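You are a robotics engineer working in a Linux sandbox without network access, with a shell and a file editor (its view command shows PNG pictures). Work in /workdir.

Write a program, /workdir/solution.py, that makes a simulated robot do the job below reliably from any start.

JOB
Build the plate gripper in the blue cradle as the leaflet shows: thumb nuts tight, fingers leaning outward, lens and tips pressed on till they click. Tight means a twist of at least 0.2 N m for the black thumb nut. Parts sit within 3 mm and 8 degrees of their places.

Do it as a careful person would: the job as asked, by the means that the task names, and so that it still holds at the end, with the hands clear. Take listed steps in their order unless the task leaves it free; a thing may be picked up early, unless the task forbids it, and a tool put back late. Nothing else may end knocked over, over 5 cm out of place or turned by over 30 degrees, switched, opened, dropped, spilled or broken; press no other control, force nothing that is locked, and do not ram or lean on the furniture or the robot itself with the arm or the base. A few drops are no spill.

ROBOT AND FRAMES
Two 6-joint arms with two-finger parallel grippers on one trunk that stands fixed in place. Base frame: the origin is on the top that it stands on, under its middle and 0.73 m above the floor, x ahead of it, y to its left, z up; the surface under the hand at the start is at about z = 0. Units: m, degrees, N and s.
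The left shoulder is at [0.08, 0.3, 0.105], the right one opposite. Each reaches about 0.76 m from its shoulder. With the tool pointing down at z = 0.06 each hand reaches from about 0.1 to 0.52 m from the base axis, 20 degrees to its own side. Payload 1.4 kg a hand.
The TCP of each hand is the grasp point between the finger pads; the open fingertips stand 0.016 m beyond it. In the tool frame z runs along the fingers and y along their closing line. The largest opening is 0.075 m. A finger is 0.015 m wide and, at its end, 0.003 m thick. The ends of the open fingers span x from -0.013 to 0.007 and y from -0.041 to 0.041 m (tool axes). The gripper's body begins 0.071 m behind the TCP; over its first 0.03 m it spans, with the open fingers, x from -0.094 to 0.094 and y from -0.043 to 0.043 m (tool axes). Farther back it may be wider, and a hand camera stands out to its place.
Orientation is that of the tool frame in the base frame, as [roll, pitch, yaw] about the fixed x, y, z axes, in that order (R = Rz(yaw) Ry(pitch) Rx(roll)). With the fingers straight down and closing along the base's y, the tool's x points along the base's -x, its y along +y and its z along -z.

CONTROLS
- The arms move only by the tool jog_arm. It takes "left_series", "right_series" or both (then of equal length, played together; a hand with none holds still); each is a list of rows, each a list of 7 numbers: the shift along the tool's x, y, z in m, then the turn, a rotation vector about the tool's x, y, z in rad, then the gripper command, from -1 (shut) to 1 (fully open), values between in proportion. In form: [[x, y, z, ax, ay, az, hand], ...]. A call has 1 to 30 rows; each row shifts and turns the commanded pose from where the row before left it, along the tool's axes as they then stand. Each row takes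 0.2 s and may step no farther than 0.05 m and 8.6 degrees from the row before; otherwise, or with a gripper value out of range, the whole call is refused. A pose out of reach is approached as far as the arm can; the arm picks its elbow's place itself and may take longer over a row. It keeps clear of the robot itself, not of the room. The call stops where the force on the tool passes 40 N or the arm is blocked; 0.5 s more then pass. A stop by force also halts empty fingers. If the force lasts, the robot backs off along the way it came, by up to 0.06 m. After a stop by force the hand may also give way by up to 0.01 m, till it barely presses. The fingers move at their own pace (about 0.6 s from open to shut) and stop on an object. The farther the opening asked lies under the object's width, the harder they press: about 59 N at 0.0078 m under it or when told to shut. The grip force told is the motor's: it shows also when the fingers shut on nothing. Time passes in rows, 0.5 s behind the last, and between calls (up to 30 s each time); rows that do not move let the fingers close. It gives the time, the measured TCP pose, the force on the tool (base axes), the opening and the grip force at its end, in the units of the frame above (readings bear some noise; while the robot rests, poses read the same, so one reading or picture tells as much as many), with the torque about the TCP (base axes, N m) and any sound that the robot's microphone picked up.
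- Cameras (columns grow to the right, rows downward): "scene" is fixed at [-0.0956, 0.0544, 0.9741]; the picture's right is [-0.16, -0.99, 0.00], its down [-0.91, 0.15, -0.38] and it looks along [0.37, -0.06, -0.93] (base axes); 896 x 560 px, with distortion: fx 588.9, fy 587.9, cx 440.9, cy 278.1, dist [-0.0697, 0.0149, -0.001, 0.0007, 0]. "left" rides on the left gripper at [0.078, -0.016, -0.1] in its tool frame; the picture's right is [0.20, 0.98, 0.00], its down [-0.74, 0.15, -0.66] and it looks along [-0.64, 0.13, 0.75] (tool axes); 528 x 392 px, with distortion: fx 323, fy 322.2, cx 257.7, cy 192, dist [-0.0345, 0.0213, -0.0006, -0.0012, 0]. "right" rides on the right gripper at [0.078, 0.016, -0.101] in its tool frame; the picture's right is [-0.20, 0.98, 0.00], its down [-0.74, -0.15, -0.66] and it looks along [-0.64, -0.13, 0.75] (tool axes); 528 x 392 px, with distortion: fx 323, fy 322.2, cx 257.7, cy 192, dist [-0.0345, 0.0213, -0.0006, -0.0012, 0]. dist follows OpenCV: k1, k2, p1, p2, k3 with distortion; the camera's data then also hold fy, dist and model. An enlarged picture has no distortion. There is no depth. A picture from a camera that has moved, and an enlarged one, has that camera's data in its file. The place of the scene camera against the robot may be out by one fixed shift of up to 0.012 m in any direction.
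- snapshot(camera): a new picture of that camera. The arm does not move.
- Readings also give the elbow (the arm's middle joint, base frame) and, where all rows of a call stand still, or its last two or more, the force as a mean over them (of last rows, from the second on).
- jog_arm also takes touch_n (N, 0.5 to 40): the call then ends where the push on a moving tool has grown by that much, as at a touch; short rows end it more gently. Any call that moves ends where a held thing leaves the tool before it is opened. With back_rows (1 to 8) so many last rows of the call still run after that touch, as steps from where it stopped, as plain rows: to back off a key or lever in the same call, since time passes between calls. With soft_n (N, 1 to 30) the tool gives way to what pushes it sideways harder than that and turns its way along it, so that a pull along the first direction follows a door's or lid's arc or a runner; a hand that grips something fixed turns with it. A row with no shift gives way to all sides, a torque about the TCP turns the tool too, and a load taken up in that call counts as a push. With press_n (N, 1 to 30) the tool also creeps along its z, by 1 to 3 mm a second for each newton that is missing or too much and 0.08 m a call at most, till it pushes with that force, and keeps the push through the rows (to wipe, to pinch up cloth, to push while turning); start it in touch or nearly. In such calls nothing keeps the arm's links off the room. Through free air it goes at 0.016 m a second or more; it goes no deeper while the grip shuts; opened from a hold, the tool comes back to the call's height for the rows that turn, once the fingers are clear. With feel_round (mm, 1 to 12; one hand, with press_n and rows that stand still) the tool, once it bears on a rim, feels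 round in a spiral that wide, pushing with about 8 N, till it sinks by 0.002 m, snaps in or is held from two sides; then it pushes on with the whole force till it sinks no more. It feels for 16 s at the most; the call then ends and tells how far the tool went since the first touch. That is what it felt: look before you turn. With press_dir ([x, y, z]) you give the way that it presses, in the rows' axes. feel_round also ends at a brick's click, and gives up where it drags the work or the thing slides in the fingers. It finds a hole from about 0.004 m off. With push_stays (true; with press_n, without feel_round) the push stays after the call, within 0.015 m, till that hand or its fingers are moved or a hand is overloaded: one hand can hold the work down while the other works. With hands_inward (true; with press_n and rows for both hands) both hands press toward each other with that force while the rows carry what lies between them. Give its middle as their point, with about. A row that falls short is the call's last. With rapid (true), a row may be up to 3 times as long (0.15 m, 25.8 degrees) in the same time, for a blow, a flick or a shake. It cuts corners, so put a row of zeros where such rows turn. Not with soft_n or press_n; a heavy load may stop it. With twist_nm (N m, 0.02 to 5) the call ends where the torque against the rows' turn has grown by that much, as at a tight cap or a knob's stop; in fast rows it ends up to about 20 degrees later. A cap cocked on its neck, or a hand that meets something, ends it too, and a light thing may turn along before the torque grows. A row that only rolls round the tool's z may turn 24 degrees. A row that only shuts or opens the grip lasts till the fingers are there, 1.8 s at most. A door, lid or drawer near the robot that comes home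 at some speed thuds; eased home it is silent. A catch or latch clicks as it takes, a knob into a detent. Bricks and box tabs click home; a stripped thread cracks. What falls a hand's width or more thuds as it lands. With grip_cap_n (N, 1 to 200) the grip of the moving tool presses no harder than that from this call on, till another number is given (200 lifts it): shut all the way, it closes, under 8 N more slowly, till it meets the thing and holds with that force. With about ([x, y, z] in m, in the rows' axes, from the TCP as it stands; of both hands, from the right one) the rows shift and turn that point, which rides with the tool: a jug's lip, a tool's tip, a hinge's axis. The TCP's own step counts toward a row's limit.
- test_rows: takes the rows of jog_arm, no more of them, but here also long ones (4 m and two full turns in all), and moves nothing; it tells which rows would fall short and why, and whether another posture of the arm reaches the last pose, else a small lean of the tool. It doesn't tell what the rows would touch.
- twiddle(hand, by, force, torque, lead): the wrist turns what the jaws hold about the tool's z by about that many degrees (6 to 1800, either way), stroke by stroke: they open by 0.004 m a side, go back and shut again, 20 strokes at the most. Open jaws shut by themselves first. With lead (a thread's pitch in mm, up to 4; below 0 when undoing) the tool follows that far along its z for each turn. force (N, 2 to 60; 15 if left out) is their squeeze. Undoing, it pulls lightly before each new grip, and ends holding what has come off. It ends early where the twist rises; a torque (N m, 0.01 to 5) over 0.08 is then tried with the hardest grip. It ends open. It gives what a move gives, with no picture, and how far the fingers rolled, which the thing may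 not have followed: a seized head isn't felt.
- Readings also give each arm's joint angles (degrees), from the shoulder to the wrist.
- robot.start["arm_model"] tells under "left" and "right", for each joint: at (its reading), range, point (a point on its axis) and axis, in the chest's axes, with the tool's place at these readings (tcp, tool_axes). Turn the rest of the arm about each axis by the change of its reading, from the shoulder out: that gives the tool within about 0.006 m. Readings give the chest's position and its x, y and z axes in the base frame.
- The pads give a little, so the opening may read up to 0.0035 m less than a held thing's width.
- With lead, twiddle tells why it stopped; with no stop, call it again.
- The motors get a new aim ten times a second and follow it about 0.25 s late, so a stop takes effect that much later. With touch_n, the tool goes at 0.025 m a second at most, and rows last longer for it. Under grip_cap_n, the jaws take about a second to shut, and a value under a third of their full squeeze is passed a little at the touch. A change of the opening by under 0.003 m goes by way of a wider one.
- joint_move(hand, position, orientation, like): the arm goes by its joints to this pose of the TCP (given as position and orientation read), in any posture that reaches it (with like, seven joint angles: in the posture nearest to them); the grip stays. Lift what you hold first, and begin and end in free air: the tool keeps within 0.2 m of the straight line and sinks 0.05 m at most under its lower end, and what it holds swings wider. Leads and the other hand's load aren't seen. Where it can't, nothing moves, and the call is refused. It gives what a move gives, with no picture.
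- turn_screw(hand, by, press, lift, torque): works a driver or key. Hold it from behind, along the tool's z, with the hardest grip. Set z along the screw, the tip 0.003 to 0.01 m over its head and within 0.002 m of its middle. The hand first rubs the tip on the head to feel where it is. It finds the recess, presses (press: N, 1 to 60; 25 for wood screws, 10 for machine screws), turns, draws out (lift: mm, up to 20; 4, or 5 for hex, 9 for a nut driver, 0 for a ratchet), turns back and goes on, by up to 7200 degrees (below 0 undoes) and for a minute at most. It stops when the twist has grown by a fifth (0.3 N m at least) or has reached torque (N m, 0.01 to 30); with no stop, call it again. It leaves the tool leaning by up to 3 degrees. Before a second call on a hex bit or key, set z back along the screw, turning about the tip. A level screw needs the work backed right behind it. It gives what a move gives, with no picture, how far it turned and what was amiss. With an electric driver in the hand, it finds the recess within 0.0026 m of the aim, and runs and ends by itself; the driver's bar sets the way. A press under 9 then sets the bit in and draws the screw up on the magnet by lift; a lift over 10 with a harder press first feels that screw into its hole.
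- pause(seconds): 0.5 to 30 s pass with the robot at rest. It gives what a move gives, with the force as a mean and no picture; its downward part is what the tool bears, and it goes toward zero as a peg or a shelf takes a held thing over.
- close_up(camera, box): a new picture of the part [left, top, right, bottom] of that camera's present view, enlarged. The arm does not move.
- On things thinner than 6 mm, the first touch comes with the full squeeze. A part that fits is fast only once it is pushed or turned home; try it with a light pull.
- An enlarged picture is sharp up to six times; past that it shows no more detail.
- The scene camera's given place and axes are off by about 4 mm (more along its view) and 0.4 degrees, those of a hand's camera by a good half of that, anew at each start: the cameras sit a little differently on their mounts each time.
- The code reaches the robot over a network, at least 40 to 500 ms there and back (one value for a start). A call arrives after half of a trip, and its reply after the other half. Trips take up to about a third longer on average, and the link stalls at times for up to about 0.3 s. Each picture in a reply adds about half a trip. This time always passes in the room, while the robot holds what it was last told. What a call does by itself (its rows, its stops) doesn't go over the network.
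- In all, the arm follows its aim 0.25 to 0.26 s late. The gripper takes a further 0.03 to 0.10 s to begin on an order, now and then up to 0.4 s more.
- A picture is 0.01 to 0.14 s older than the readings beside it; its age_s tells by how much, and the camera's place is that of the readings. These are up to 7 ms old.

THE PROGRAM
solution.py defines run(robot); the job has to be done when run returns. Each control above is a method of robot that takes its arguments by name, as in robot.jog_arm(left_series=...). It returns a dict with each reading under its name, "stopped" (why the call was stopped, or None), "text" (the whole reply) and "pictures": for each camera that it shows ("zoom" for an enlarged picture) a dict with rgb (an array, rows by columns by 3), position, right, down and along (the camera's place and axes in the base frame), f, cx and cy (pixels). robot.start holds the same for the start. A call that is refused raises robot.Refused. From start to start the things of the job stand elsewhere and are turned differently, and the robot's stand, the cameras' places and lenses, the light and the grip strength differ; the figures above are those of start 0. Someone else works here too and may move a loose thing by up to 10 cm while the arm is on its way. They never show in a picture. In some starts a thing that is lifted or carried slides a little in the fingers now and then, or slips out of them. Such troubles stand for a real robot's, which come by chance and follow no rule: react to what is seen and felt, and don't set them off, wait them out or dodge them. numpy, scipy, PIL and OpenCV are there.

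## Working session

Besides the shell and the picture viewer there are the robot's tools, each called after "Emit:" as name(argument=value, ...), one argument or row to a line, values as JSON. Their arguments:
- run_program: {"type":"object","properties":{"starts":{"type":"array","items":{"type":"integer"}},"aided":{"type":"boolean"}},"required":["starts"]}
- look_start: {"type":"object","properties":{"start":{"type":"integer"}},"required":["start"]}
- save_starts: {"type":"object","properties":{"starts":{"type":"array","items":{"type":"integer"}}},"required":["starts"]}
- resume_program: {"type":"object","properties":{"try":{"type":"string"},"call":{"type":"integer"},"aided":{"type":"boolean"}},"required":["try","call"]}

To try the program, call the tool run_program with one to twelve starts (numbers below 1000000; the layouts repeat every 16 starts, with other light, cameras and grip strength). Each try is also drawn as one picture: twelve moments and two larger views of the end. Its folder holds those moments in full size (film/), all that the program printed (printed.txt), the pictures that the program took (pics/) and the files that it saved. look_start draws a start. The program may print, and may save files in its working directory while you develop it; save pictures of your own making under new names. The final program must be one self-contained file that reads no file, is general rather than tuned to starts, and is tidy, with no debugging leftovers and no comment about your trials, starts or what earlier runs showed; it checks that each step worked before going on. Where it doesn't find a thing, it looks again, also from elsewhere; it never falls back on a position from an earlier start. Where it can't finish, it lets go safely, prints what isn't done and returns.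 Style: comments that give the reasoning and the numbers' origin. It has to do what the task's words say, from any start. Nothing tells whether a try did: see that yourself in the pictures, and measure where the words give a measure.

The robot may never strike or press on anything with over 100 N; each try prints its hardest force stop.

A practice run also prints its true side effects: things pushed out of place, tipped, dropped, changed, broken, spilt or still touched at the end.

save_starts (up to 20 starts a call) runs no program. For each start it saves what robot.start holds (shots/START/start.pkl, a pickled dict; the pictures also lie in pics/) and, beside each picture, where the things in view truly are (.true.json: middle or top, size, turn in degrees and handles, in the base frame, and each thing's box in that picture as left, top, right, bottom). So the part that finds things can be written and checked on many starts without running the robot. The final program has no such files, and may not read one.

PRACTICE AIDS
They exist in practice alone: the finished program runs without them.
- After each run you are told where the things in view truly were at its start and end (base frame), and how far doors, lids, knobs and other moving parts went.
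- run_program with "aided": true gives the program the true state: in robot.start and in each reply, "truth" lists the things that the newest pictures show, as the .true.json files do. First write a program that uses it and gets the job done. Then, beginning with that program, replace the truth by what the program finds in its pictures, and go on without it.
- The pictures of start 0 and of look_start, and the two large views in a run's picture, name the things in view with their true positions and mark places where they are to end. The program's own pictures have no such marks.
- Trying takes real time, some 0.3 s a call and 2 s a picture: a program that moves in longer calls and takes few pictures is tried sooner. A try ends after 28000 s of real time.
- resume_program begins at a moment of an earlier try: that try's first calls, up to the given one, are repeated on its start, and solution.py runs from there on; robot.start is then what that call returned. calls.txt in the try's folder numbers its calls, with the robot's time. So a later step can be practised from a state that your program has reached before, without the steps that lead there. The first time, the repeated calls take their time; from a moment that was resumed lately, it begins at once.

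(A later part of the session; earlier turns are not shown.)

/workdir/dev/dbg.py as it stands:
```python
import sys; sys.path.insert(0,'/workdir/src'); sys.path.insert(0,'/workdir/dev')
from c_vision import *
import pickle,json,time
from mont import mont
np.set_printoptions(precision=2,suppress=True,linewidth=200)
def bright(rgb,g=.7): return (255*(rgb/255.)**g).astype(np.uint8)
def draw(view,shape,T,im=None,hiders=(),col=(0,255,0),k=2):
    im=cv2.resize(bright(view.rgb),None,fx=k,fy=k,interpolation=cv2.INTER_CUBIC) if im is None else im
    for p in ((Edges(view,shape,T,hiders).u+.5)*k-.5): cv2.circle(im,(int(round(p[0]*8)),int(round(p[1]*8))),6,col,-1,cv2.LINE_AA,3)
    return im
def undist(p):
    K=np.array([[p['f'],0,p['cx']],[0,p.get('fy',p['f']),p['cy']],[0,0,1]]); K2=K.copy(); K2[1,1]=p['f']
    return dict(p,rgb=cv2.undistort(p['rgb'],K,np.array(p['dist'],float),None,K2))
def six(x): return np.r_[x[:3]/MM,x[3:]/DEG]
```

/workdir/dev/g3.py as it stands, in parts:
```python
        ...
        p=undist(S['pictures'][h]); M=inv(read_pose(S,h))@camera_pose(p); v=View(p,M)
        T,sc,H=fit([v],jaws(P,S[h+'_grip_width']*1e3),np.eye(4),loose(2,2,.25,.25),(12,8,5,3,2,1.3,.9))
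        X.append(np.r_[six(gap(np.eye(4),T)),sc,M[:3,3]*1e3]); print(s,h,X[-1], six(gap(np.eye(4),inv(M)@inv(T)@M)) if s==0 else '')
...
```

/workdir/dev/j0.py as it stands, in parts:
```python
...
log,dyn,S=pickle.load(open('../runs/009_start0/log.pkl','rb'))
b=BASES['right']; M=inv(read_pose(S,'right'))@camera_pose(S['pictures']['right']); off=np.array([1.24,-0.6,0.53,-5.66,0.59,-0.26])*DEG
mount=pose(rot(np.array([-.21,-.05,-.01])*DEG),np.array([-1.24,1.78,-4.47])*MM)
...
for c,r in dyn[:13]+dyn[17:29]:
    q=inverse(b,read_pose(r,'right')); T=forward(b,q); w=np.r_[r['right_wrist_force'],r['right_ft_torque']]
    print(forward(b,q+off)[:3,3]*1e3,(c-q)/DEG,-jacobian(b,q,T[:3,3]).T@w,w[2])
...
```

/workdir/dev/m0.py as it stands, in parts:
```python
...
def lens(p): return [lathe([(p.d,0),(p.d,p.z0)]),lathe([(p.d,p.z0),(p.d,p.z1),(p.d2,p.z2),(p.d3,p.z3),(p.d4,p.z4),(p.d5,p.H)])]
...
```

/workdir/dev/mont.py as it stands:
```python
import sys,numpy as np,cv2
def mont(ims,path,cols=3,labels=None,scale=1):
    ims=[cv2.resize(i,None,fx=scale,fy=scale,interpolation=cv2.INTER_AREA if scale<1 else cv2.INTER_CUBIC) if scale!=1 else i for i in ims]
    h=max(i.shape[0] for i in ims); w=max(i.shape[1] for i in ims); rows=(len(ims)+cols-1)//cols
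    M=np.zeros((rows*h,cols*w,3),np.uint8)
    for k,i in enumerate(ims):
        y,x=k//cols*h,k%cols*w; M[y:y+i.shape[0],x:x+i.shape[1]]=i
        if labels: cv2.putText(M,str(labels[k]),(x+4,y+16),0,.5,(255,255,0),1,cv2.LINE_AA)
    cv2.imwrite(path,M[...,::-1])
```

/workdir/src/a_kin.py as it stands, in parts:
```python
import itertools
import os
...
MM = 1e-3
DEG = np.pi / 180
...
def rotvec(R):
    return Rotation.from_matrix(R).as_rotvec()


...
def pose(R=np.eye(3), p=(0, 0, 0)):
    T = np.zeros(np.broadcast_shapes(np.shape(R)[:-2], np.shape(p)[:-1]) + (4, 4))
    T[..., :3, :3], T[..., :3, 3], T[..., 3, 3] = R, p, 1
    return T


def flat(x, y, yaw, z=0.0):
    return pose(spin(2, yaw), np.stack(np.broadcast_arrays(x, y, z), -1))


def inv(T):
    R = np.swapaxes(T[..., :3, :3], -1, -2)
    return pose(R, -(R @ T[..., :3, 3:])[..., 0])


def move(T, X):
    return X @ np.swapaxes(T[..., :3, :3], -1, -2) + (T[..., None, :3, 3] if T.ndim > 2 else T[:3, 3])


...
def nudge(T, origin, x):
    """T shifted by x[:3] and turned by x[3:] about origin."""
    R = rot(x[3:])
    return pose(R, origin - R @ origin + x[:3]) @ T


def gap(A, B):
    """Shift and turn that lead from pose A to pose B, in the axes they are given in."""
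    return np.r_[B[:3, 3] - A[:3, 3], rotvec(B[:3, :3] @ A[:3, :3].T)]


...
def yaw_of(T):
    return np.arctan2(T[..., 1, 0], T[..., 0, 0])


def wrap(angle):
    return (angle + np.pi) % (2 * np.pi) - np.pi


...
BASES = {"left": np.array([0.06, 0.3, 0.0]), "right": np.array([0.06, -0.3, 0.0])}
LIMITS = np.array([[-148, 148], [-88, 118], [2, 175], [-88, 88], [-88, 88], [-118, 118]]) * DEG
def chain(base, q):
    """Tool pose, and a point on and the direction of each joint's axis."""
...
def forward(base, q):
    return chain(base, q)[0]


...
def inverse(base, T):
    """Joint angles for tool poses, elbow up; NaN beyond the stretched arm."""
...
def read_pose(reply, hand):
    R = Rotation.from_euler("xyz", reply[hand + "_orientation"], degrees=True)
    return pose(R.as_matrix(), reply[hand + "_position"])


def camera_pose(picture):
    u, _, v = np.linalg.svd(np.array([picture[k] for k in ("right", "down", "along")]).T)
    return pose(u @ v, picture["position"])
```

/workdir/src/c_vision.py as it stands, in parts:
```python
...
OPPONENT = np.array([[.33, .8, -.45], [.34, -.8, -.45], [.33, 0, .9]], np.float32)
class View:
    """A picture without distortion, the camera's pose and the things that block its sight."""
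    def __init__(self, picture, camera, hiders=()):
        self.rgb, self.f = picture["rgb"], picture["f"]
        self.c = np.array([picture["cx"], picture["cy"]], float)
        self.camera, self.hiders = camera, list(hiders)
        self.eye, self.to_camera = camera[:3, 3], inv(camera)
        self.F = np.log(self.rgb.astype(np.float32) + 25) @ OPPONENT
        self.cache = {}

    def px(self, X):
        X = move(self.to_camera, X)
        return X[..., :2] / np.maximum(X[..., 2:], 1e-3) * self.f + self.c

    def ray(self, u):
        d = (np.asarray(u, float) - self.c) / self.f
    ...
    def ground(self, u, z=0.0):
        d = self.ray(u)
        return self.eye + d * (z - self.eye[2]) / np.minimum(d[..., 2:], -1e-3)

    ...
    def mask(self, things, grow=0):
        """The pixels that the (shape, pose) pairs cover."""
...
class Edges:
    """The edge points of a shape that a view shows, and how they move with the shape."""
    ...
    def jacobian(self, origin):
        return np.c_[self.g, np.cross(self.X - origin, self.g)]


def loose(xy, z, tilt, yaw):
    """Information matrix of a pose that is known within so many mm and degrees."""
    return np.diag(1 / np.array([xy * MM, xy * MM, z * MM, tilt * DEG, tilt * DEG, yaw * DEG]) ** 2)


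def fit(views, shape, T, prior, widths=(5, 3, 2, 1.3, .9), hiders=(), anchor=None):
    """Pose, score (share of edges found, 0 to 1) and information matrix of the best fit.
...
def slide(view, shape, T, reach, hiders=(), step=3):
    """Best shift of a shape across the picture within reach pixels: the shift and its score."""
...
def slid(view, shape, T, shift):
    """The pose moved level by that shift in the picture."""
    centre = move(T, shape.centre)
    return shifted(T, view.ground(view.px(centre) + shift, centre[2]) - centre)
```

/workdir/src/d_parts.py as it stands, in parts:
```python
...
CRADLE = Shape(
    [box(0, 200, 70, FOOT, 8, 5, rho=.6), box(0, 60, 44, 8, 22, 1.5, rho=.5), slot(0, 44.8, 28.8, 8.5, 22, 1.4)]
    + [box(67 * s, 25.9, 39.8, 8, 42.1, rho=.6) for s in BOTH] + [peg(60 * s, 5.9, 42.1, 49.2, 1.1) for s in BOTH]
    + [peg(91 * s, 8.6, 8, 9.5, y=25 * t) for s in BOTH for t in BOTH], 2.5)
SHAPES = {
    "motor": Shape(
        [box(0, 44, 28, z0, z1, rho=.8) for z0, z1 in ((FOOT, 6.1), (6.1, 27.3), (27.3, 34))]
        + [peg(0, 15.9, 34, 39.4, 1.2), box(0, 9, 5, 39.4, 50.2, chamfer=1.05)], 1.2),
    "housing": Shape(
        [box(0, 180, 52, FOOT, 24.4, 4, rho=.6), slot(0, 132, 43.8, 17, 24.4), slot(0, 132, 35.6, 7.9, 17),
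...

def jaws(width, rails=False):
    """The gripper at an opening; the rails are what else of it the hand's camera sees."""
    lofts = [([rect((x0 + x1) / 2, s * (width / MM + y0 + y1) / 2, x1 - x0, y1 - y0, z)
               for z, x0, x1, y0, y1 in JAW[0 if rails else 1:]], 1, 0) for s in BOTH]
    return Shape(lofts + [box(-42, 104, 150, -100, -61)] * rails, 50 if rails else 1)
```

View /workdir/pics/m0.png

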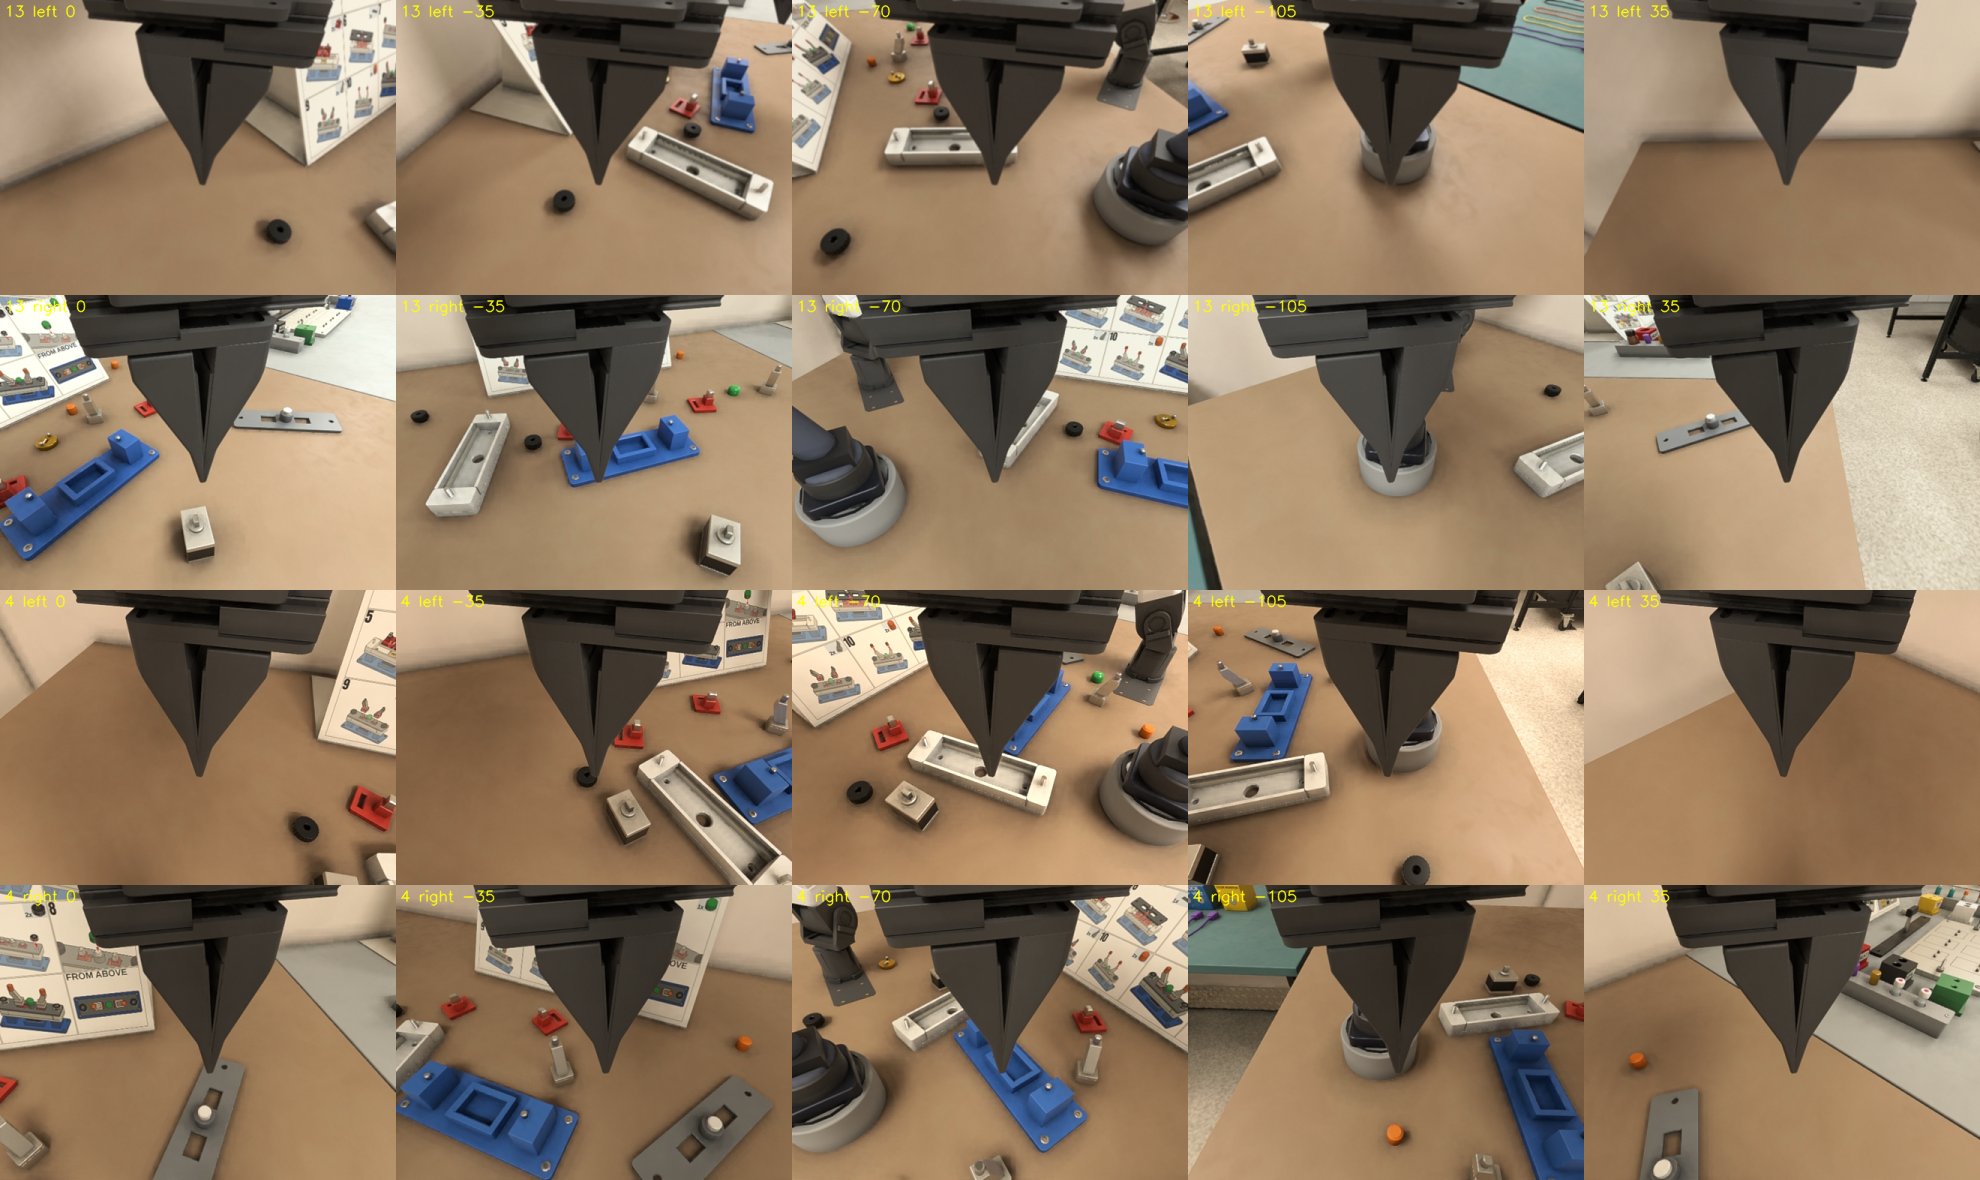

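```bash
cd /workdir/src; cat > e_arm.py <<'EOF'
from d_parts import *  # build: skip


class Trouble(Exception):
    """A step did not work; the text says what was seen or felt."""


# ----------------------------------------------------------------------------
# One arm. Its readings are off by a fixed angle in each joint, by some play and
# by some sag, all of which calibrate() finds. Its joints stay behind their
# command by their friction, so each command is set ahead by a lag that is
# learnt on the way.
# ----------------------------------------------------------------------------

STIFFNESS = np.array([80, 80, 80, 10, 10, 10.])  # N m / rad: torque read against lag, pressing on the table
FULL_OPENING = .075
ROW_SHIFT, ROW_TURN = .04, 7.5 * DEG  # safely under the limits of a row
PICTURE = np.array([528, 392])


class Arm:
    # Rows: joint offsets, play, sag for each metre of lever, twist of the camera's mount about the TCP.
    PRIOR = np.array([np.zeros(6), np.array([.17, .05, .05, .08, .15, .1]) * DEG, np.zeros(6), np.zeros(6)])
    SPREAD = np.array([np.array([1.5, 1, 1, 4, 1.5, 1.5]) * DEG, np.full(6, .06 * DEG),
                       np.array([.01, 1, 1, 2, 2, .01]) * DEG, [.5 * MM] * 3 + [.25 * DEG] * 3])

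    def __init__(self, robot, hand):
        self.robot, self.hand, self.base, self.reply = robot, hand, BASES[hand], robot.start
        self.side = 1 if hand == "left" else -1
        self.lens = robot.start["pictures"][hand]
        self.told_mount = inv(read_pose(robot.start, hand)) @ camera_pose(self.lens)
        self.mount, self.errors = self.told_mount, self.PRIOR.copy()
        self.command, self.aim, self.synced = self.read, FULL_OPENING, False
        self.sounds, self.load = [], None
        # The lag of each joint is friction * direction + weight * lever + constant, by least squares.
        self.lag_info = np.tile(np.diag([2., .02, 2.]), (6, 1, 1))
        self.lag_sum = np.outer([.5, .7, .9, .65, .7, .55], [2 * DEG, 0, 0])

    # -- where it is ---------------------------------------------------------

    @property
    def read(self):
        return inverse(self.base, read_pose(self.reply, self.hand))

    @property
    def width(self):
        return self.reply[self.hand + "_grip_width"]

    @property
    def force(self):
        return np.array(self.reply.get(self.hand + "_mean force", self.reply[self.hand + "_wrist_force"]))

    def levers(self, q):
        """How far the hand sinks for each radian of each joint."""
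        T, points, axes = chain(self.base, q)
        middle = points[..., 5:, :] + .06 * T[..., None, :3, 2]
        return -np.cross(axes, middle - points)[..., 2]

    def terms(self, read, command):
        """What the first three rows of the errors are multiplied with."""
        return np.array([np.ones(6), -np.tanh((command - read) / (.3 * DEG)), self.levers(read)])

    def true(self, read, command):
        return read + (self.errors[:3] * self.terms(read, command)).sum(0)

    def as_read(self, q):
        return q - self.errors[0] - self.errors[2] * self.levers(q)

    @property
    def q(self):
        return self.true(self.read, self.command)

    @property
    def tool(self):
        return forward(self.base, self.q)

    @property
    def camera_in_tool(self):
        return nudge(self.mount, np.zeros(3), self.errors[3])

    def solve(self, T, margin=3 * DEG):
        """Joint angles for tool poses; NaN where a joint would come within the margin of its end."""
        q = inverse(self.base, T)
        read = q - self.errors[0]
        ok = ((read > LIMITS[:, 0] + margin) & (read < LIMITS[:, 1] - margin)).all(-1)
        ok &= q[..., 1] > -35 * DEG  # farther back, the elbow leaves the room that the cameras have seen
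        return np.where(ok[..., None], q, np.nan)

    # -- moving --------------------------------------------------------------

    def take(self, reply):
        self.reply = reply
        self.sounds += [str(v) for k, v in reply.items() if "sound" in k or "microphone" in k]

    def sync(self):
        """Rows only add to the commanded pose; a move by the joints sets it to a known one."""
        T = forward(self.base, self.read)
        angles = Rotation.from_matrix(T[:3, :3]).as_euler("xyz", degrees=True)
        self.command, self.synced = self.read, True
        try:
            self.take(self.robot.joint_move(hand=self.hand, position=T[:3, 3].tolist(), orientation=angles.tolist()))
        except self.robot.Refused:
            self.synced = False

    def send(self, commands, still=0, **options):
        """Play joint commands as rows. Returns why the call was cut short, if it was."""
        path = [self.command]
        for q in np.clip(commands, LIMITS[:, 0] + .4 * DEG, LIMITS[:, 1] - .4 * DEG).reshape(-1, 6):
            d = gap(forward(self.base, path[-1]), forward(self.base, q))
            size = max(np.linalg.norm(d[:3]) / ROW_SHIFT, np.linalg.norm(d[3:]) / ROW_TURN,
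                       np.abs(q - path[-1]).max() / (1.2 * ROW_TURN))
            path += list(np.linspace(path[-1], q, int(size) + 2)[1:])
        path += path[-1:] * still
        T = forward(self.base, path)
        grip = float(np.clip(2 * self.aim / FULL_OPENING - 1, -1, 1))
        rows = [np.r_[d[:3, 3], rotvec(d[:3, :3])].round(8).tolist() + [grip] for d in inv(T[:-1]) @ T[1:]]
        for i in range(0, len(rows), 30):
            self.take(self.robot.jog_arm(**{self.hand + "_series": rows[i:i + 30]}, **options))
            self.command = path[min(i + 30, len(rows))]
            if self.reply["stopped"] or any("out of reach" in key for key in self.reply):
                self.command, self.synced = self.read, False
                return self.reply["stopped"] or "the arm fell short"
        return None

    def lag(self, q, direction):
        friction, weight, constant = np.linalg.solve(self.lag_info, self.lag_sum[..., None])[..., 0].T
        return friction * direction + weight * self.levers(q) + constant

    def follow(self, path, forces=None, relax=True, **options):
        """Go through true joint angles, one a row, pushing with the forces (base axes) at the TCP.

        Relaxing puts the command in the middle of the friction, where the arm
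        neither creeps on nor has play.
        """
        start = self.q
        last, direction, commands = start, np.zeros(6), []
        for i, q in enumerate(path):
            moved = np.abs(q - last) > .08 * DEG
            direction, last = np.where(moved, np.sign(q - last), direction), np.where(moved, q, last)
            commands.append(self.as_read(q) + self.lag(q, direction))
            if forces is not None:
                commands[-1] += forces[i] @ jacobian(self.base, q, forward(self.base, q)[:3, 3])[:3] / STIFFNESS
        ahead = commands[-1]
        if relax:
            commands += [ahead] * 2 + [self.as_read(q) + self.lag(q, 0)]
        stopped = self.send(commands, 0 if relax else 1, **options)
        if stopped:
            raise Trouble(stopped)
        if relax:
            lag = ahead - self.as_read(self.q)
            used = (direction != 0) & (np.abs(self.q - start) > .5 * DEG) & (np.abs(lag) < 3 * DEG)
            x = np.c_[direction, self.levers(q), np.ones(6)] * used[:, None]
            self.lag_info += x[:, :, None] * x[:, None]
            self.lag_sum += x * lag[:, None]

    def grip(self, aim, **options):
        self.aim = aim
        return self.send([], 1, **options)

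    # -- looking -------------------------------------------------------------

    def look(self, points=None, least=88):
        """The hand camera's view, enlarged round the points if there are any."""
        box = np.r_[0, 0, PICTURE]
        if points is not None:
            X = move(inv(self.tool @ self.camera_in_tool), points)
            u = X[:, :2] / np.maximum(X[:, 2:], .01) * self.lens["f"] + [self.lens["cx"], self.lens["cy"]]
            u = u.clip(0, PICTURE)
            size = PICTURE * np.clip(((np.ptp(u, axis=0) + 24) / PICTURE).max(), least / PICTURE[0], 1)
            corner = ((u.min(0) + u.max(0) - size) / 2).clip(0, PICTURE - size)
            box = np.r_[corner, corner + size]
        picture = self.robot.close_up(camera=self.hand, box=[int(round(b)) for b in box])["pictures"]["zoom"]
        return HandView(self, picture)


class HandView(View):
    """A hand camera's view, with the readings that it was taken at."""

    def __init__(self, arm, picture):
        super().__init__(picture, np.eye(4))
        self.arm, self.command, self.jaws = arm, arm.command, jaws(round(arm.width, 4), rails=True)
        self.read = inverse(arm.base, camera_pose(picture) @ inv(arm.told_mount))
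        self.renew()

    def renew(self):
        self.tool = forward(self.arm.base, self.arm.true(self.read, self.command))
        self.place(self.tool @ self.arm.camera_in_tool, [(self.jaws, self.tool)])
        return self


class Sighting:
    """The cradle's pose as a hand camera saw it."""

    def __init__(self, view, T, information):
        self.arm, self.read, self.terms = view.arm, view.read, view.arm.terms(view.read, view.command)
        self.seen = view.to_camera @ T
        J = jacobian(self.arm.base, view.read, T[:3, 3])
        noise = np.linalg.inv(information + loose(50, 50, 20, 20)) + np.linalg.inv(loose(.15, .2, .1, .05))
        self.weight = np.linalg.inv(noise + J @ J.T * (.05 * DEG) ** 2)


def calibrate(arms, sightings, cradle):
    """Fit the arms' errors and the cradle's pose: it is fixed, and flat on the table."""
    n = Arm.PRIOR.size
    prior = np.r_[np.ones(3), np.tile(Arm.SPREAD.ravel(), len(arms)) ** -2]
    for turn in range(5):
        H = np.diag(prior)
        g = prior * np.concatenate([np.zeros(3)] + [(arm.errors - Arm.PRIOR).ravel() for arm in arms])
        for s in sightings:
            q = s.read + (s.arm.errors[:3] * s.terms).sum(0)
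            tool = forward(s.arm.base, q)
            T = tool @ s.arm.camera_in_tool @ s.seen
            Jq, R = jacobian(s.arm.base, q, T[:3, 3]), tool[:3, :3]
            Jm = np.block([[R, np.cross(R.T, T[:3, 3] - tool[:3, 3]).T], [0 * R, R]])
            J, first = np.zeros((6, len(prior))), 3 + n * arms.index(s.arm)
            J[[0, 1, 5], [0, 1, 2]] = -1
            J[:, first:first + n] = np.hstack([Jq * t for t in s.terms] + [Jm])
            r = gap(cradle, T)
            W = s.weight / (1 + (turn > 1) * r @ s.weight @ r / 20)  # a bad fit counts for little
            H += J.T @ W @ J
            g += J.T @ W @ r
        x = -np.linalg.solve(H, g)
        cradle = flat(*(cradle[:2, 3] + x[:2]), yaw_of(cradle) + x[2])
        for arm, dx in zip(arms, x[3:].reshape(len(arms), *Arm.PRIOR.shape)):
            arm.errors = arm.errors + dx
    return cradle
EOF
python - <<'EOF'
import re
s=open('c_vision.py').read()
s=s.replace('''        self.camera, self.hiders = camera, list(hiders)
        self.eye, self.to_camera = camera[:3, 3], inv(camera)
        self.F = np.log(self.rgb.astype(np.float32) + 25) @ OPPONENT
        self.cache = {}
''','''        self.F = np.log(self.rgb.astype(np.float32) + 25) @ OPPONENT
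        self.cache = {}
        self.place(camera, hiders)

    def place(self, camera, hiders):
        self.camera, self.hiders = camera, list(hiders)
        self.eye, self.to_camera = camera[:3, 3], inv(camera)
''')
s+='''

def search(view, shape, poses, reach, prior, hiders=(), keep=3):
    """The best fit that starts from any of the poses, shifted by up to reach pixels."""
    trials = [(*slide(view, shape, T, reach, hiders), T) for T in poses]
    trials.sort(key=lambda trial: -trial[1])
    fits = [fit([view], shape, slid(view, shape, T, shift), prior, hiders=hiders) for shift, _, T in trials[:keep]]
    return max(fits, key=lambda f: f[1])
'''
open('c_vision.py','w').write(s)
s=open('d_parts.py').read()
s=s.replace('def jaws(','@functools.lru_cache(64)\ndef jaws(')
open('d_parts.py','w').write(s)
s=open('a_kin.py').read()
s=s.replace('import itertools','import functools\nimport itertools')
open('a_kin.py','w').write(s)
EOF
cd ../dev; cat > s0.py <<'EOF'
from dbg import *
from e_arm import *
import glob,re
class R: pass
def truth(s):
    out={}
    for c in('scene','left','right'):
        for t in json.load(open(f'../shots/{s}/pics/000_{c}.true.json'))['things']: out[t['name'],tuple(t['centre'])]=t
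    return list(out.values())
NAMES={'drive motor':'motor','gripper housing':'housing','crank disc':'disc','gripper cover':'cover','jaw slider':'slider','gripper finger':'finger','lamp lens':'lens','black thumb nut':'nut','finger tip':'tip'}
def tposes(s): return [(NAMES[t['name']],flat(*t['centre'][:2],t['yaw']*DEG)@pose(p=[-.004*(t['name']=='gripper finger'),0,0])) for t in truth(s) if t['name'] in NAMES]
def load(s):
    log,dyn,S=pickle.load(open(glob.glob(f'../runs/0{"09" if s==0 else "10"}_start{s}/log.pkl')[0],'rb')); r=R(); r.start=S
    A={h:Arm(r,h) for h in BASES}; V=[]
    for l in log[:10]:
        a=A[l['h']]; a.reply=l['read']; a.command=l['cmd']; V.append(HandView(a,l['pic']))
    for h,a in A.items():
        T,sc,H=fit([View(dict(rgb=v.rgb,f=v.f,cx=v.c[0],cy=v.c[1]),a.told_mount) for v in V if v.arm is a],jaws(0.),np.eye(4),loose(2,2,.25,.25),(12,8,5,3,2,1.3,.9))
        a.mount=inv(T)@a.told_mount
    sights=[];W=None
    for v in V:
        v.renew(); L=np.log(v.rgb+10.); blue=((L[...,2]-L[...,0])>.35)&~v.mask(v.hiders,3)
        n,lab,st,ce=cv2.connectedComponentsWithStats(blue.astype(np.uint8))
        if n<2: continue
        i=1+st[1:,4].argmax()
        if st[i,4]<1500: continue
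        p=v.ground(ce[i],.015); t0=time.time()
        T,sc,H=search(v,CRADLE,[flat(p[0],p[1],y) for y in np.arange(0,180,6)*DEG],60,loose(30,20,4,10))
        if sc>.42:
            if W is None: W=flat(T[0,3],T[1,3],yaw_of(T))
            if abs(wrap(yaw_of(T)-yaw_of(W)))>1.6: T=T@flat(0,0,np.pi)
            sights.append(Sighting(v,T,H))
        if __name__=='__main__': print(s,v.arm.hand,st[i,4],'%.2f'%sc,six(gap(flat(0,0,yaw_of(T)),T)),'%.2fs'%(time.time()-t0))
    W=calibrate(list(A.values()),sights,W)
    for v in V: v.renew()
    return A,V,W,S
if __name__=='__main__':
    ims=[]
    for s in (0,3,4,6,8,11,13):
        A,V,W,S=load(s); print('cradle',W[:2,3],yaw_of(W)/DEG,[a.errors[0]/DEG for a in A.values()])
        for v in V[1:8:5]:
            im=draw(v,CRADLE,W,k=1)
            for k,T in tposes(s): draw(v,SHAPES[k],T,im,k=1)
            ims.append(im[::-1,::-1])
    mont(ims[:12],'../pics/m0.png',4,None,.9)
EOF
python s0.py
```

```text
0 left 6508 0.67 [ 288.02 -116.1   -25.36    1.95    1.64    0.03] 0.52s
0 left 5640 0.72 [ 299.41 -127.9   -19.28    1.9    -0.84   -0.01] 0.42s
0 right 14060 0.69 [ 286.78 -117.78  -14.66    1.08    5.18    0.05] 0.42s
0 right 11342 0.34 [ 279.9  -154.37    2.29    0.65   -4.85   -0.02] 0.47s
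0 right 12906 0.68 [ 302.3  -145.73  -23.57   -4.55    3.06   -0.12] 0.44s
0 right 3649 0.23 [-336.34  235.42   -1.49    4.54    4.9     0.17] 0.40s
cradle [ 0.31 -0.12] 91.26032096719126 [array([ 1.08, -1.73, -1.9 ,  1.44,  0.3 , -2.16]), array([ 2.29, -1.65, -1.97, -1.52,  1.25,  1.07])]
3 left 3411 0.67 [ 430.37 -253.61    8.25   -2.41   -0.2    -0.02] 0.46s
3 left 1955 0.39 [ 449.02 -436.17    9.62    3.71    4.32    0.05] 0.36s
3 right 7113 0.55 [ 430.79 -225.11    1.66    2.      0.43   -0.02] 0.45s
3 right 6384 0.54 [ 426.29 -230.18   -8.08    0.83    1.57    0.01] 0.44s
3 right 2749 0.16 [ 339.32 -192.14   -1.56   -3.45   -1.38    0.04] 0.38s
cradle [ 0.44 -0.23] 134.56891915852603 [array([ 0.49, -0.29, -1.1 ,  2.83, -1.28, -0.91]), array([ 0.67,  0.21, -0.05, -0.78,  1.93, -0.2 ])]
4 left 6513 0.31 [175.36  47.82 -20.76  -7.97   1.12   0.18] 0.42s
4 left 1868 0.51 [190.26 -74.69  21.31  -1.04  -1.44   0.01] 0.41s
4 left 7704 0.61 [187.18 -85.43  16.74  -2.95   0.28  -0.01] 0.45s
4 right 19628 0.66 [182.72 -64.11   7.54   1.79   0.99   0.01] 0.47s
4 right 10666 0.58 [182.08 -64.57   1.29   1.18   1.89   0.02] 0.44s
4 right 14835 0.59 [182.7  -65.28  -4.29   0.08   2.32   0.  ] 0.42s
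cradle [ 0.19 -0.07] 90.72098719246225 [array([ 0.44,  0.87,  1.38,  0.15,  0.61, -0.58]), array([ 1.23,  0.46,  0.26, -0.38,  2.05,  2.45])]
6 left 8674 0.71 [298.28 -15.68 -16.84   0.55   1.69   0.01] 0.46s
6 left 4788 0.19 [289.47  63.52  -1.44   2.1    2.91   0.05] 0.46s
6 left 3351 0.79 [303.47 -13.62 -14.9    0.62   0.81   0.  ] 0.35s
6 right 4094 0.13 [300.   -89.13  12.11   3.77   4.67   0.12] 0.36s
6 right 9773 0.62 [295.41 -13.85   7.76   1.82  -0.72  -0.01] 0.45s
6 right 6009 0.59 [289.56 -12.58   4.97   2.02   0.49   0.01] 0.44s
6 right 3152 0.25 [277.54  62.35  11.86   4.05  -0.43  -0.02] 0.38s
cradle [ 0.29 -0.02] 88.70781543481746 [array([-1.57, -0.81, -1.92,  1.39, -0.09,  0.08]), array([-0.04,  0.55,  0.07,  0.95,  0.93,  0.59])]
8 left 3877 0.30 [ 355.75 -126.64  -22.23   -5.5     0.56   -0.13] 0.44s
8 right 14511 0.66 [ 360.91 -154.36    9.9     0.59   -1.94    0.02] 0.44s
8 right 3004 0.20 [ 315.81 -102.91   12.53    1.81   -3.07    0.03] 0.45s
8 right 8783 0.71 [ 358.51 -138.67    6.48    3.12   -0.38   -0.04] 0.43s
cradle [ 0.35 -0.16] 133.77049471072831 [array([0., 0., 0., 0., 0., 0.]), array([0.  , 0.75, 0.56, 1.01, 0.34, 2.05])]
11 left 8730 0.68 [301.43  76.76  10.25  -0.65  -2.36   0.01] 0.39s
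11 left 10037 0.68 [293.12  68.23  11.48  -2.57  -1.68   0.04] 0.47s
11 left 9359 0.66 [281.95  66.04   6.52  -3.39   0.39  -0.01] 0.44s
11 left 3717 0.26 [280.6  -11.1   -4.68   3.33  -2.33  -0.07] 0.38s
11 right 8153 0.59 [291.9   91.89  15.29   2.02  -1.78  -0.03] 0.42s
11 right 6607 0.61 [274.57  98.54   9.48   3.05   1.77   0.05] 0.40s
cradle [0.28 0.08] 90.03055850175068 [array([-0.21,  0.48,  0.67,  1.65, -1.1 ,  0.75]), array([0.16, 0.87, 0.3 , 1.76, 0.25, 0.48])]
13 left 3632 0.57 [ 394.7  -163.63   -5.09   -1.11   -1.55    0.  ] 0.57s
13 left 1895 0.33 [ 295.   -104.22  -94.65   -2.79    1.01    0.04] 0.51s
13 right 13176 0.69 [ 365.55 -173.02   -6.7     0.89    3.4     0.05] 0.45s
13 right 5349 0.69 [ 355.74 -190.37   -9.07   -1.23    2.93    0.02] 0.46s
13 right 7137 0.72 [ 360.99 -211.66   -3.62   -2.35    1.29   -0.02] 0.42s
cradle [ 0.37 -0.15] 136.50710592147672 [array([ 0.39, -1.14, -1.7 ,  4.5 ,  0.1 ,  1.32]), array([ 2.56,  0.18, -0.34, -3.19,  0.1 , -5.4 ])]
```

View /workdir/pics/m0.png

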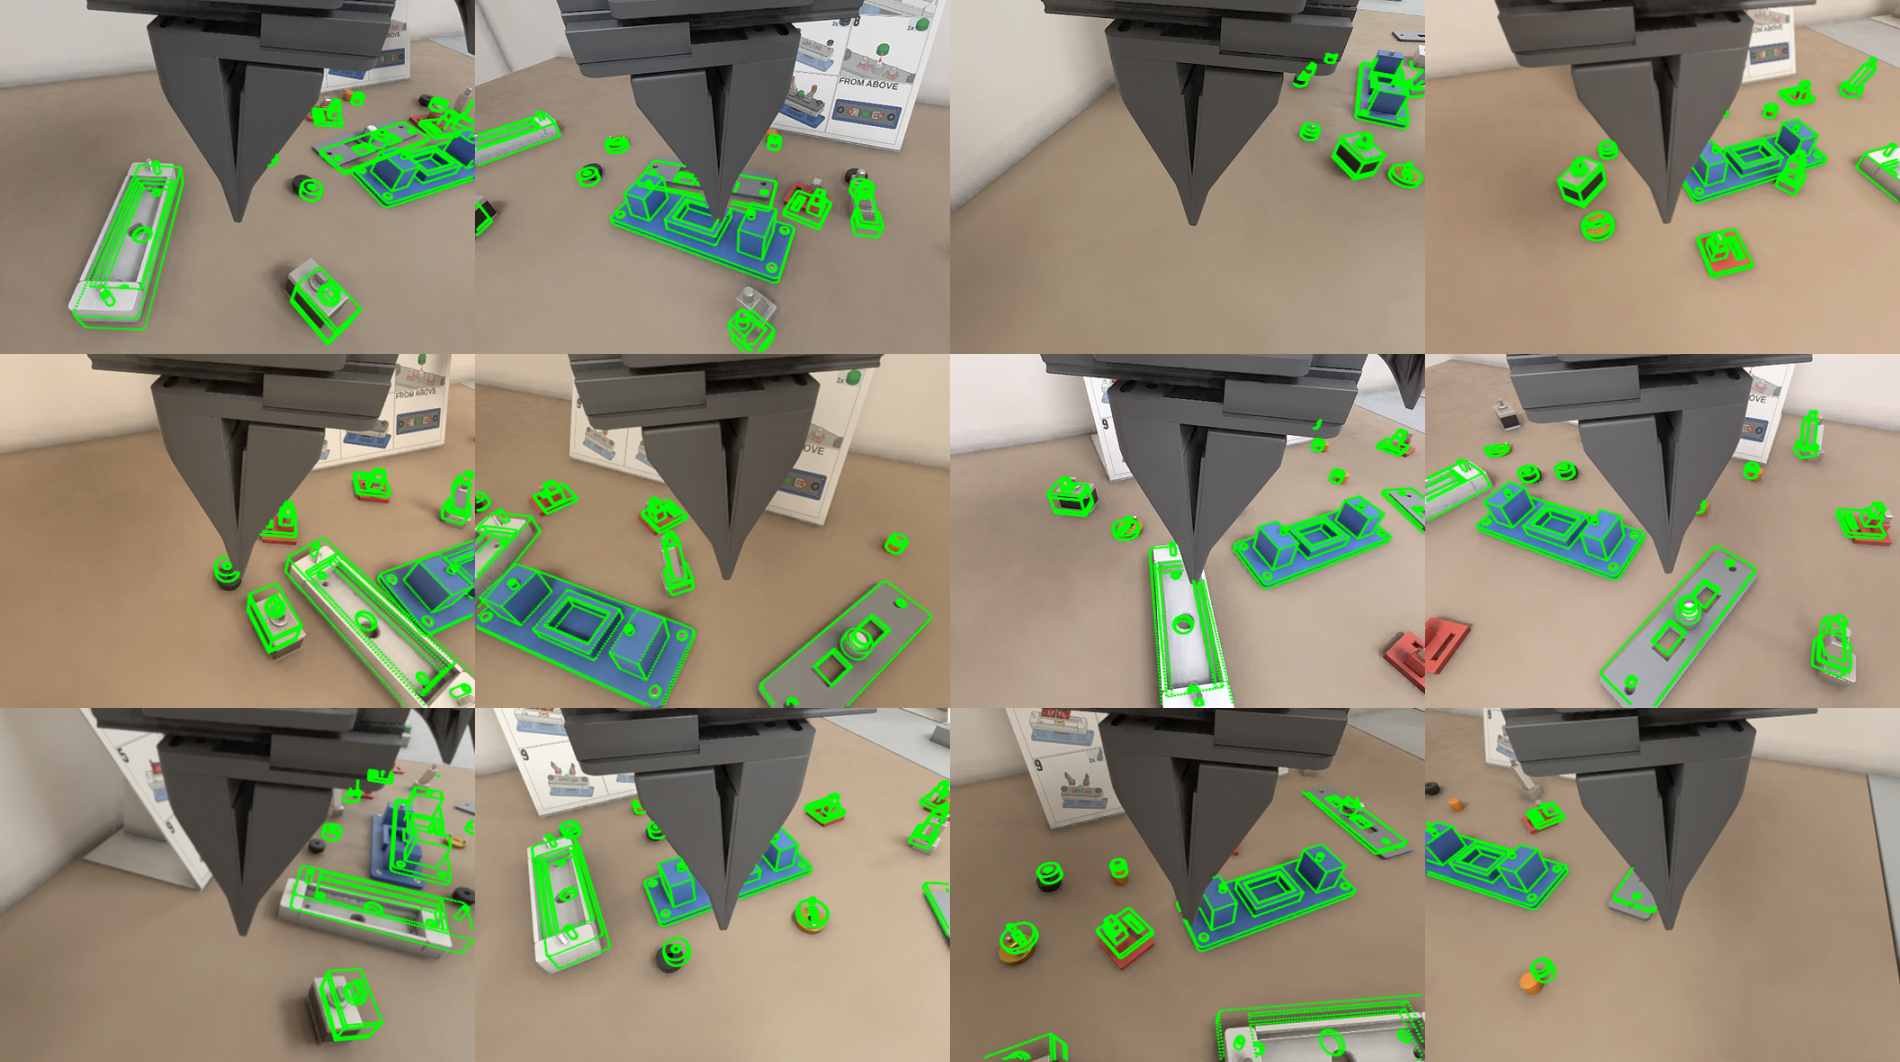

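```bash
cd /workdir/dev; cat > s1.py <<'EOF'
from s0 import *
def tint(v):
    L=np.log(cv2.GaussianBlur(v.rgb,(0,0),.8).astype(np.float32)+10)
    X=np.dstack([L[...,0]-L[...,1],L[...,1]-L[...,2],L.mean(2)])
    free=~v.mask(v.hiders,4); g=v.ground(np.dstack(np.meshgrid(np.arange(528),np.arange(393))))
    ok=free&(np.linalg.norm(g[...,:2]-v.eye[:2],axis=2)<.35)
    m=np.median(X[ok],0); return X-m,m
if __name__=='__main__':
    st={k:[] for k in list(SHAPES)+['cradle','hand']}; D={}
    for s in (0,3,4,6,8,11,13):
        A,V,W,S=load(s); P=tposes(s); D[s]=[]
        for v in V:
            X,m=tint(v); hid=v.mask(v.hiders,4); D[s].append(m)
            st['hand'].append(X[v.mask(v.hiders,-8)][::50])
            for k,T in P+[('cradle',W)]:
                sh=SHAPES.get(k,CRADLE); e=Edges(v,sh,T)
                if e.seen<.9: continue
                d,_=slide(v,sh,T,25); T,sc,_=fit([v],sh,slid(v,sh,T,d),loose(5,4,1,4))
                if sc>.45:
                    x=X[v.mask([(sh,T)],-1)&~hid]; st[k].append(x[np.random.randint(len(x),size=100)])
        print(s,np.array(D[s])[[0,1,3,5,6,8]].ravel())
    im=np.full((900,1500,3),255,np.uint8); cols=dict(motor=(255,0,255),housing=(0,200,200),disc=(200,170,0),slider=(255,0,0),cover=(90,90,90),nut=(0,0,0),lens=(0,200,0),finger=(150,80,200),tip=(255,128,0),cradle=(0,0,255),hand=(120,200,120))
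    for k,x in st.items():
        n=len(x); x=np.concatenate(x); print(k,n,np.percentile(x,[10,50,90],axis=0).T.ravel())
        for a,b,l in x[:1500]:
            cv2.circle(im,(int(400+a*250),int(600-b*250)),1,cols[k],-1); cv2.circle(im,(int(1200+(a+b)*200),int(300-l*200)),1,cols[k],-1)
    cv2.line(im,(400,0),(400,900),0);cv2.line(im,(0,600),(800,600),0);cv2.line(im,(1200,0),(1200,900),0);cv2.line(im,(800,300),(1500,300),0)
    mont([im],'../pics/m0.png',1)
EOF
python s1.py
```

```text
0 [0.15 0.17 4.68 0.15 0.16 4.77 0.12 0.14 4.99 0.14 0.16 4.77 0.14 0.16 4.76 0.12 0.14 4.79]
3 [0.16 0.22 4.87 0.16 0.21 4.78 0.13 0.19 4.94 0.2  0.23 5.03 0.21 0.25 4.89 0.21 0.25 4.9 ]
4 [0.26 0.33 4.79 0.25 0.32 4.74 0.21 0.26 5.03 0.22 0.31 4.84 0.22 0.3  4.67 0.21 0.28 4.84]
6 [0.16 0.16 4.9  0.15 0.14 4.94 0.13 0.11 5.16 0.16 0.17 5.01 0.16 0.16 4.94 0.15 0.14 5.09]
8 [0.18 0.22 4.64 0.17 0.22 4.7  0.15 0.19 4.73 0.14 0.19 4.98 0.16 0.21 4.98 0.16 0.22 4.93]
11 [0.22 0.26 4.53 0.21 0.25 4.51 0.17 0.21 4.75 0.18 0.23 4.78 0.19 0.24 4.8  0.17 0.22 4.89]
13 [0.2  0.27 4.89 0.19 0.26 4.94 0.18 0.23 5.03 0.15 0.21 5.15 0.16 0.24 4.98 0.17 0.25 5.04]
motor 18 [-0.13 -0.09 -0.   -0.14 -0.09 -0.   -1.54 -0.1   0.32]
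housing 14 [-0.17 -0.14 -0.1  -0.18 -0.16 -0.1  -0.33  0.17  0.56]
disc 16 [ 0.05  0.12  0.21  0.31  0.66  0.9  -1.03 -0.38 -0.13]
slider 28 [ 0.2   0.73  0.92 -0.1  -0.03  0.03 -0.98 -0.54 -0.21]
cover 9 [-0.19 -0.17 -0.1  -0.21 -0.19 -0.12 -0.58 -0.04  0.11]
nut 37 [-0.16 -0.11 -0.01 -0.18 -0.13 -0.02 -1.7  -1.11 -0.82]
lens 2 [-1.16 -1.   -0.63  0.37  0.45  0.5  -0.79 -0.36 -0.24]
finger 13 [-0.12 -0.06 -0.01 -0.15 -0.08 -0.   -0.4  -0.15  0.2 ]
tip 21 [ 0.36  0.45  0.5   0.45  0.66  0.8  -0.87 -0.46 -0.06]
cradle 10 [-0.71 -0.59 -0.36 -0.77 -0.7  -0.56 -0.92 -0.44 -0.07]
hand 70 [-0.16 -0.12 -0.07 -0.2  -0.15 -0.09 -1.51 -0.7   0.38]
```

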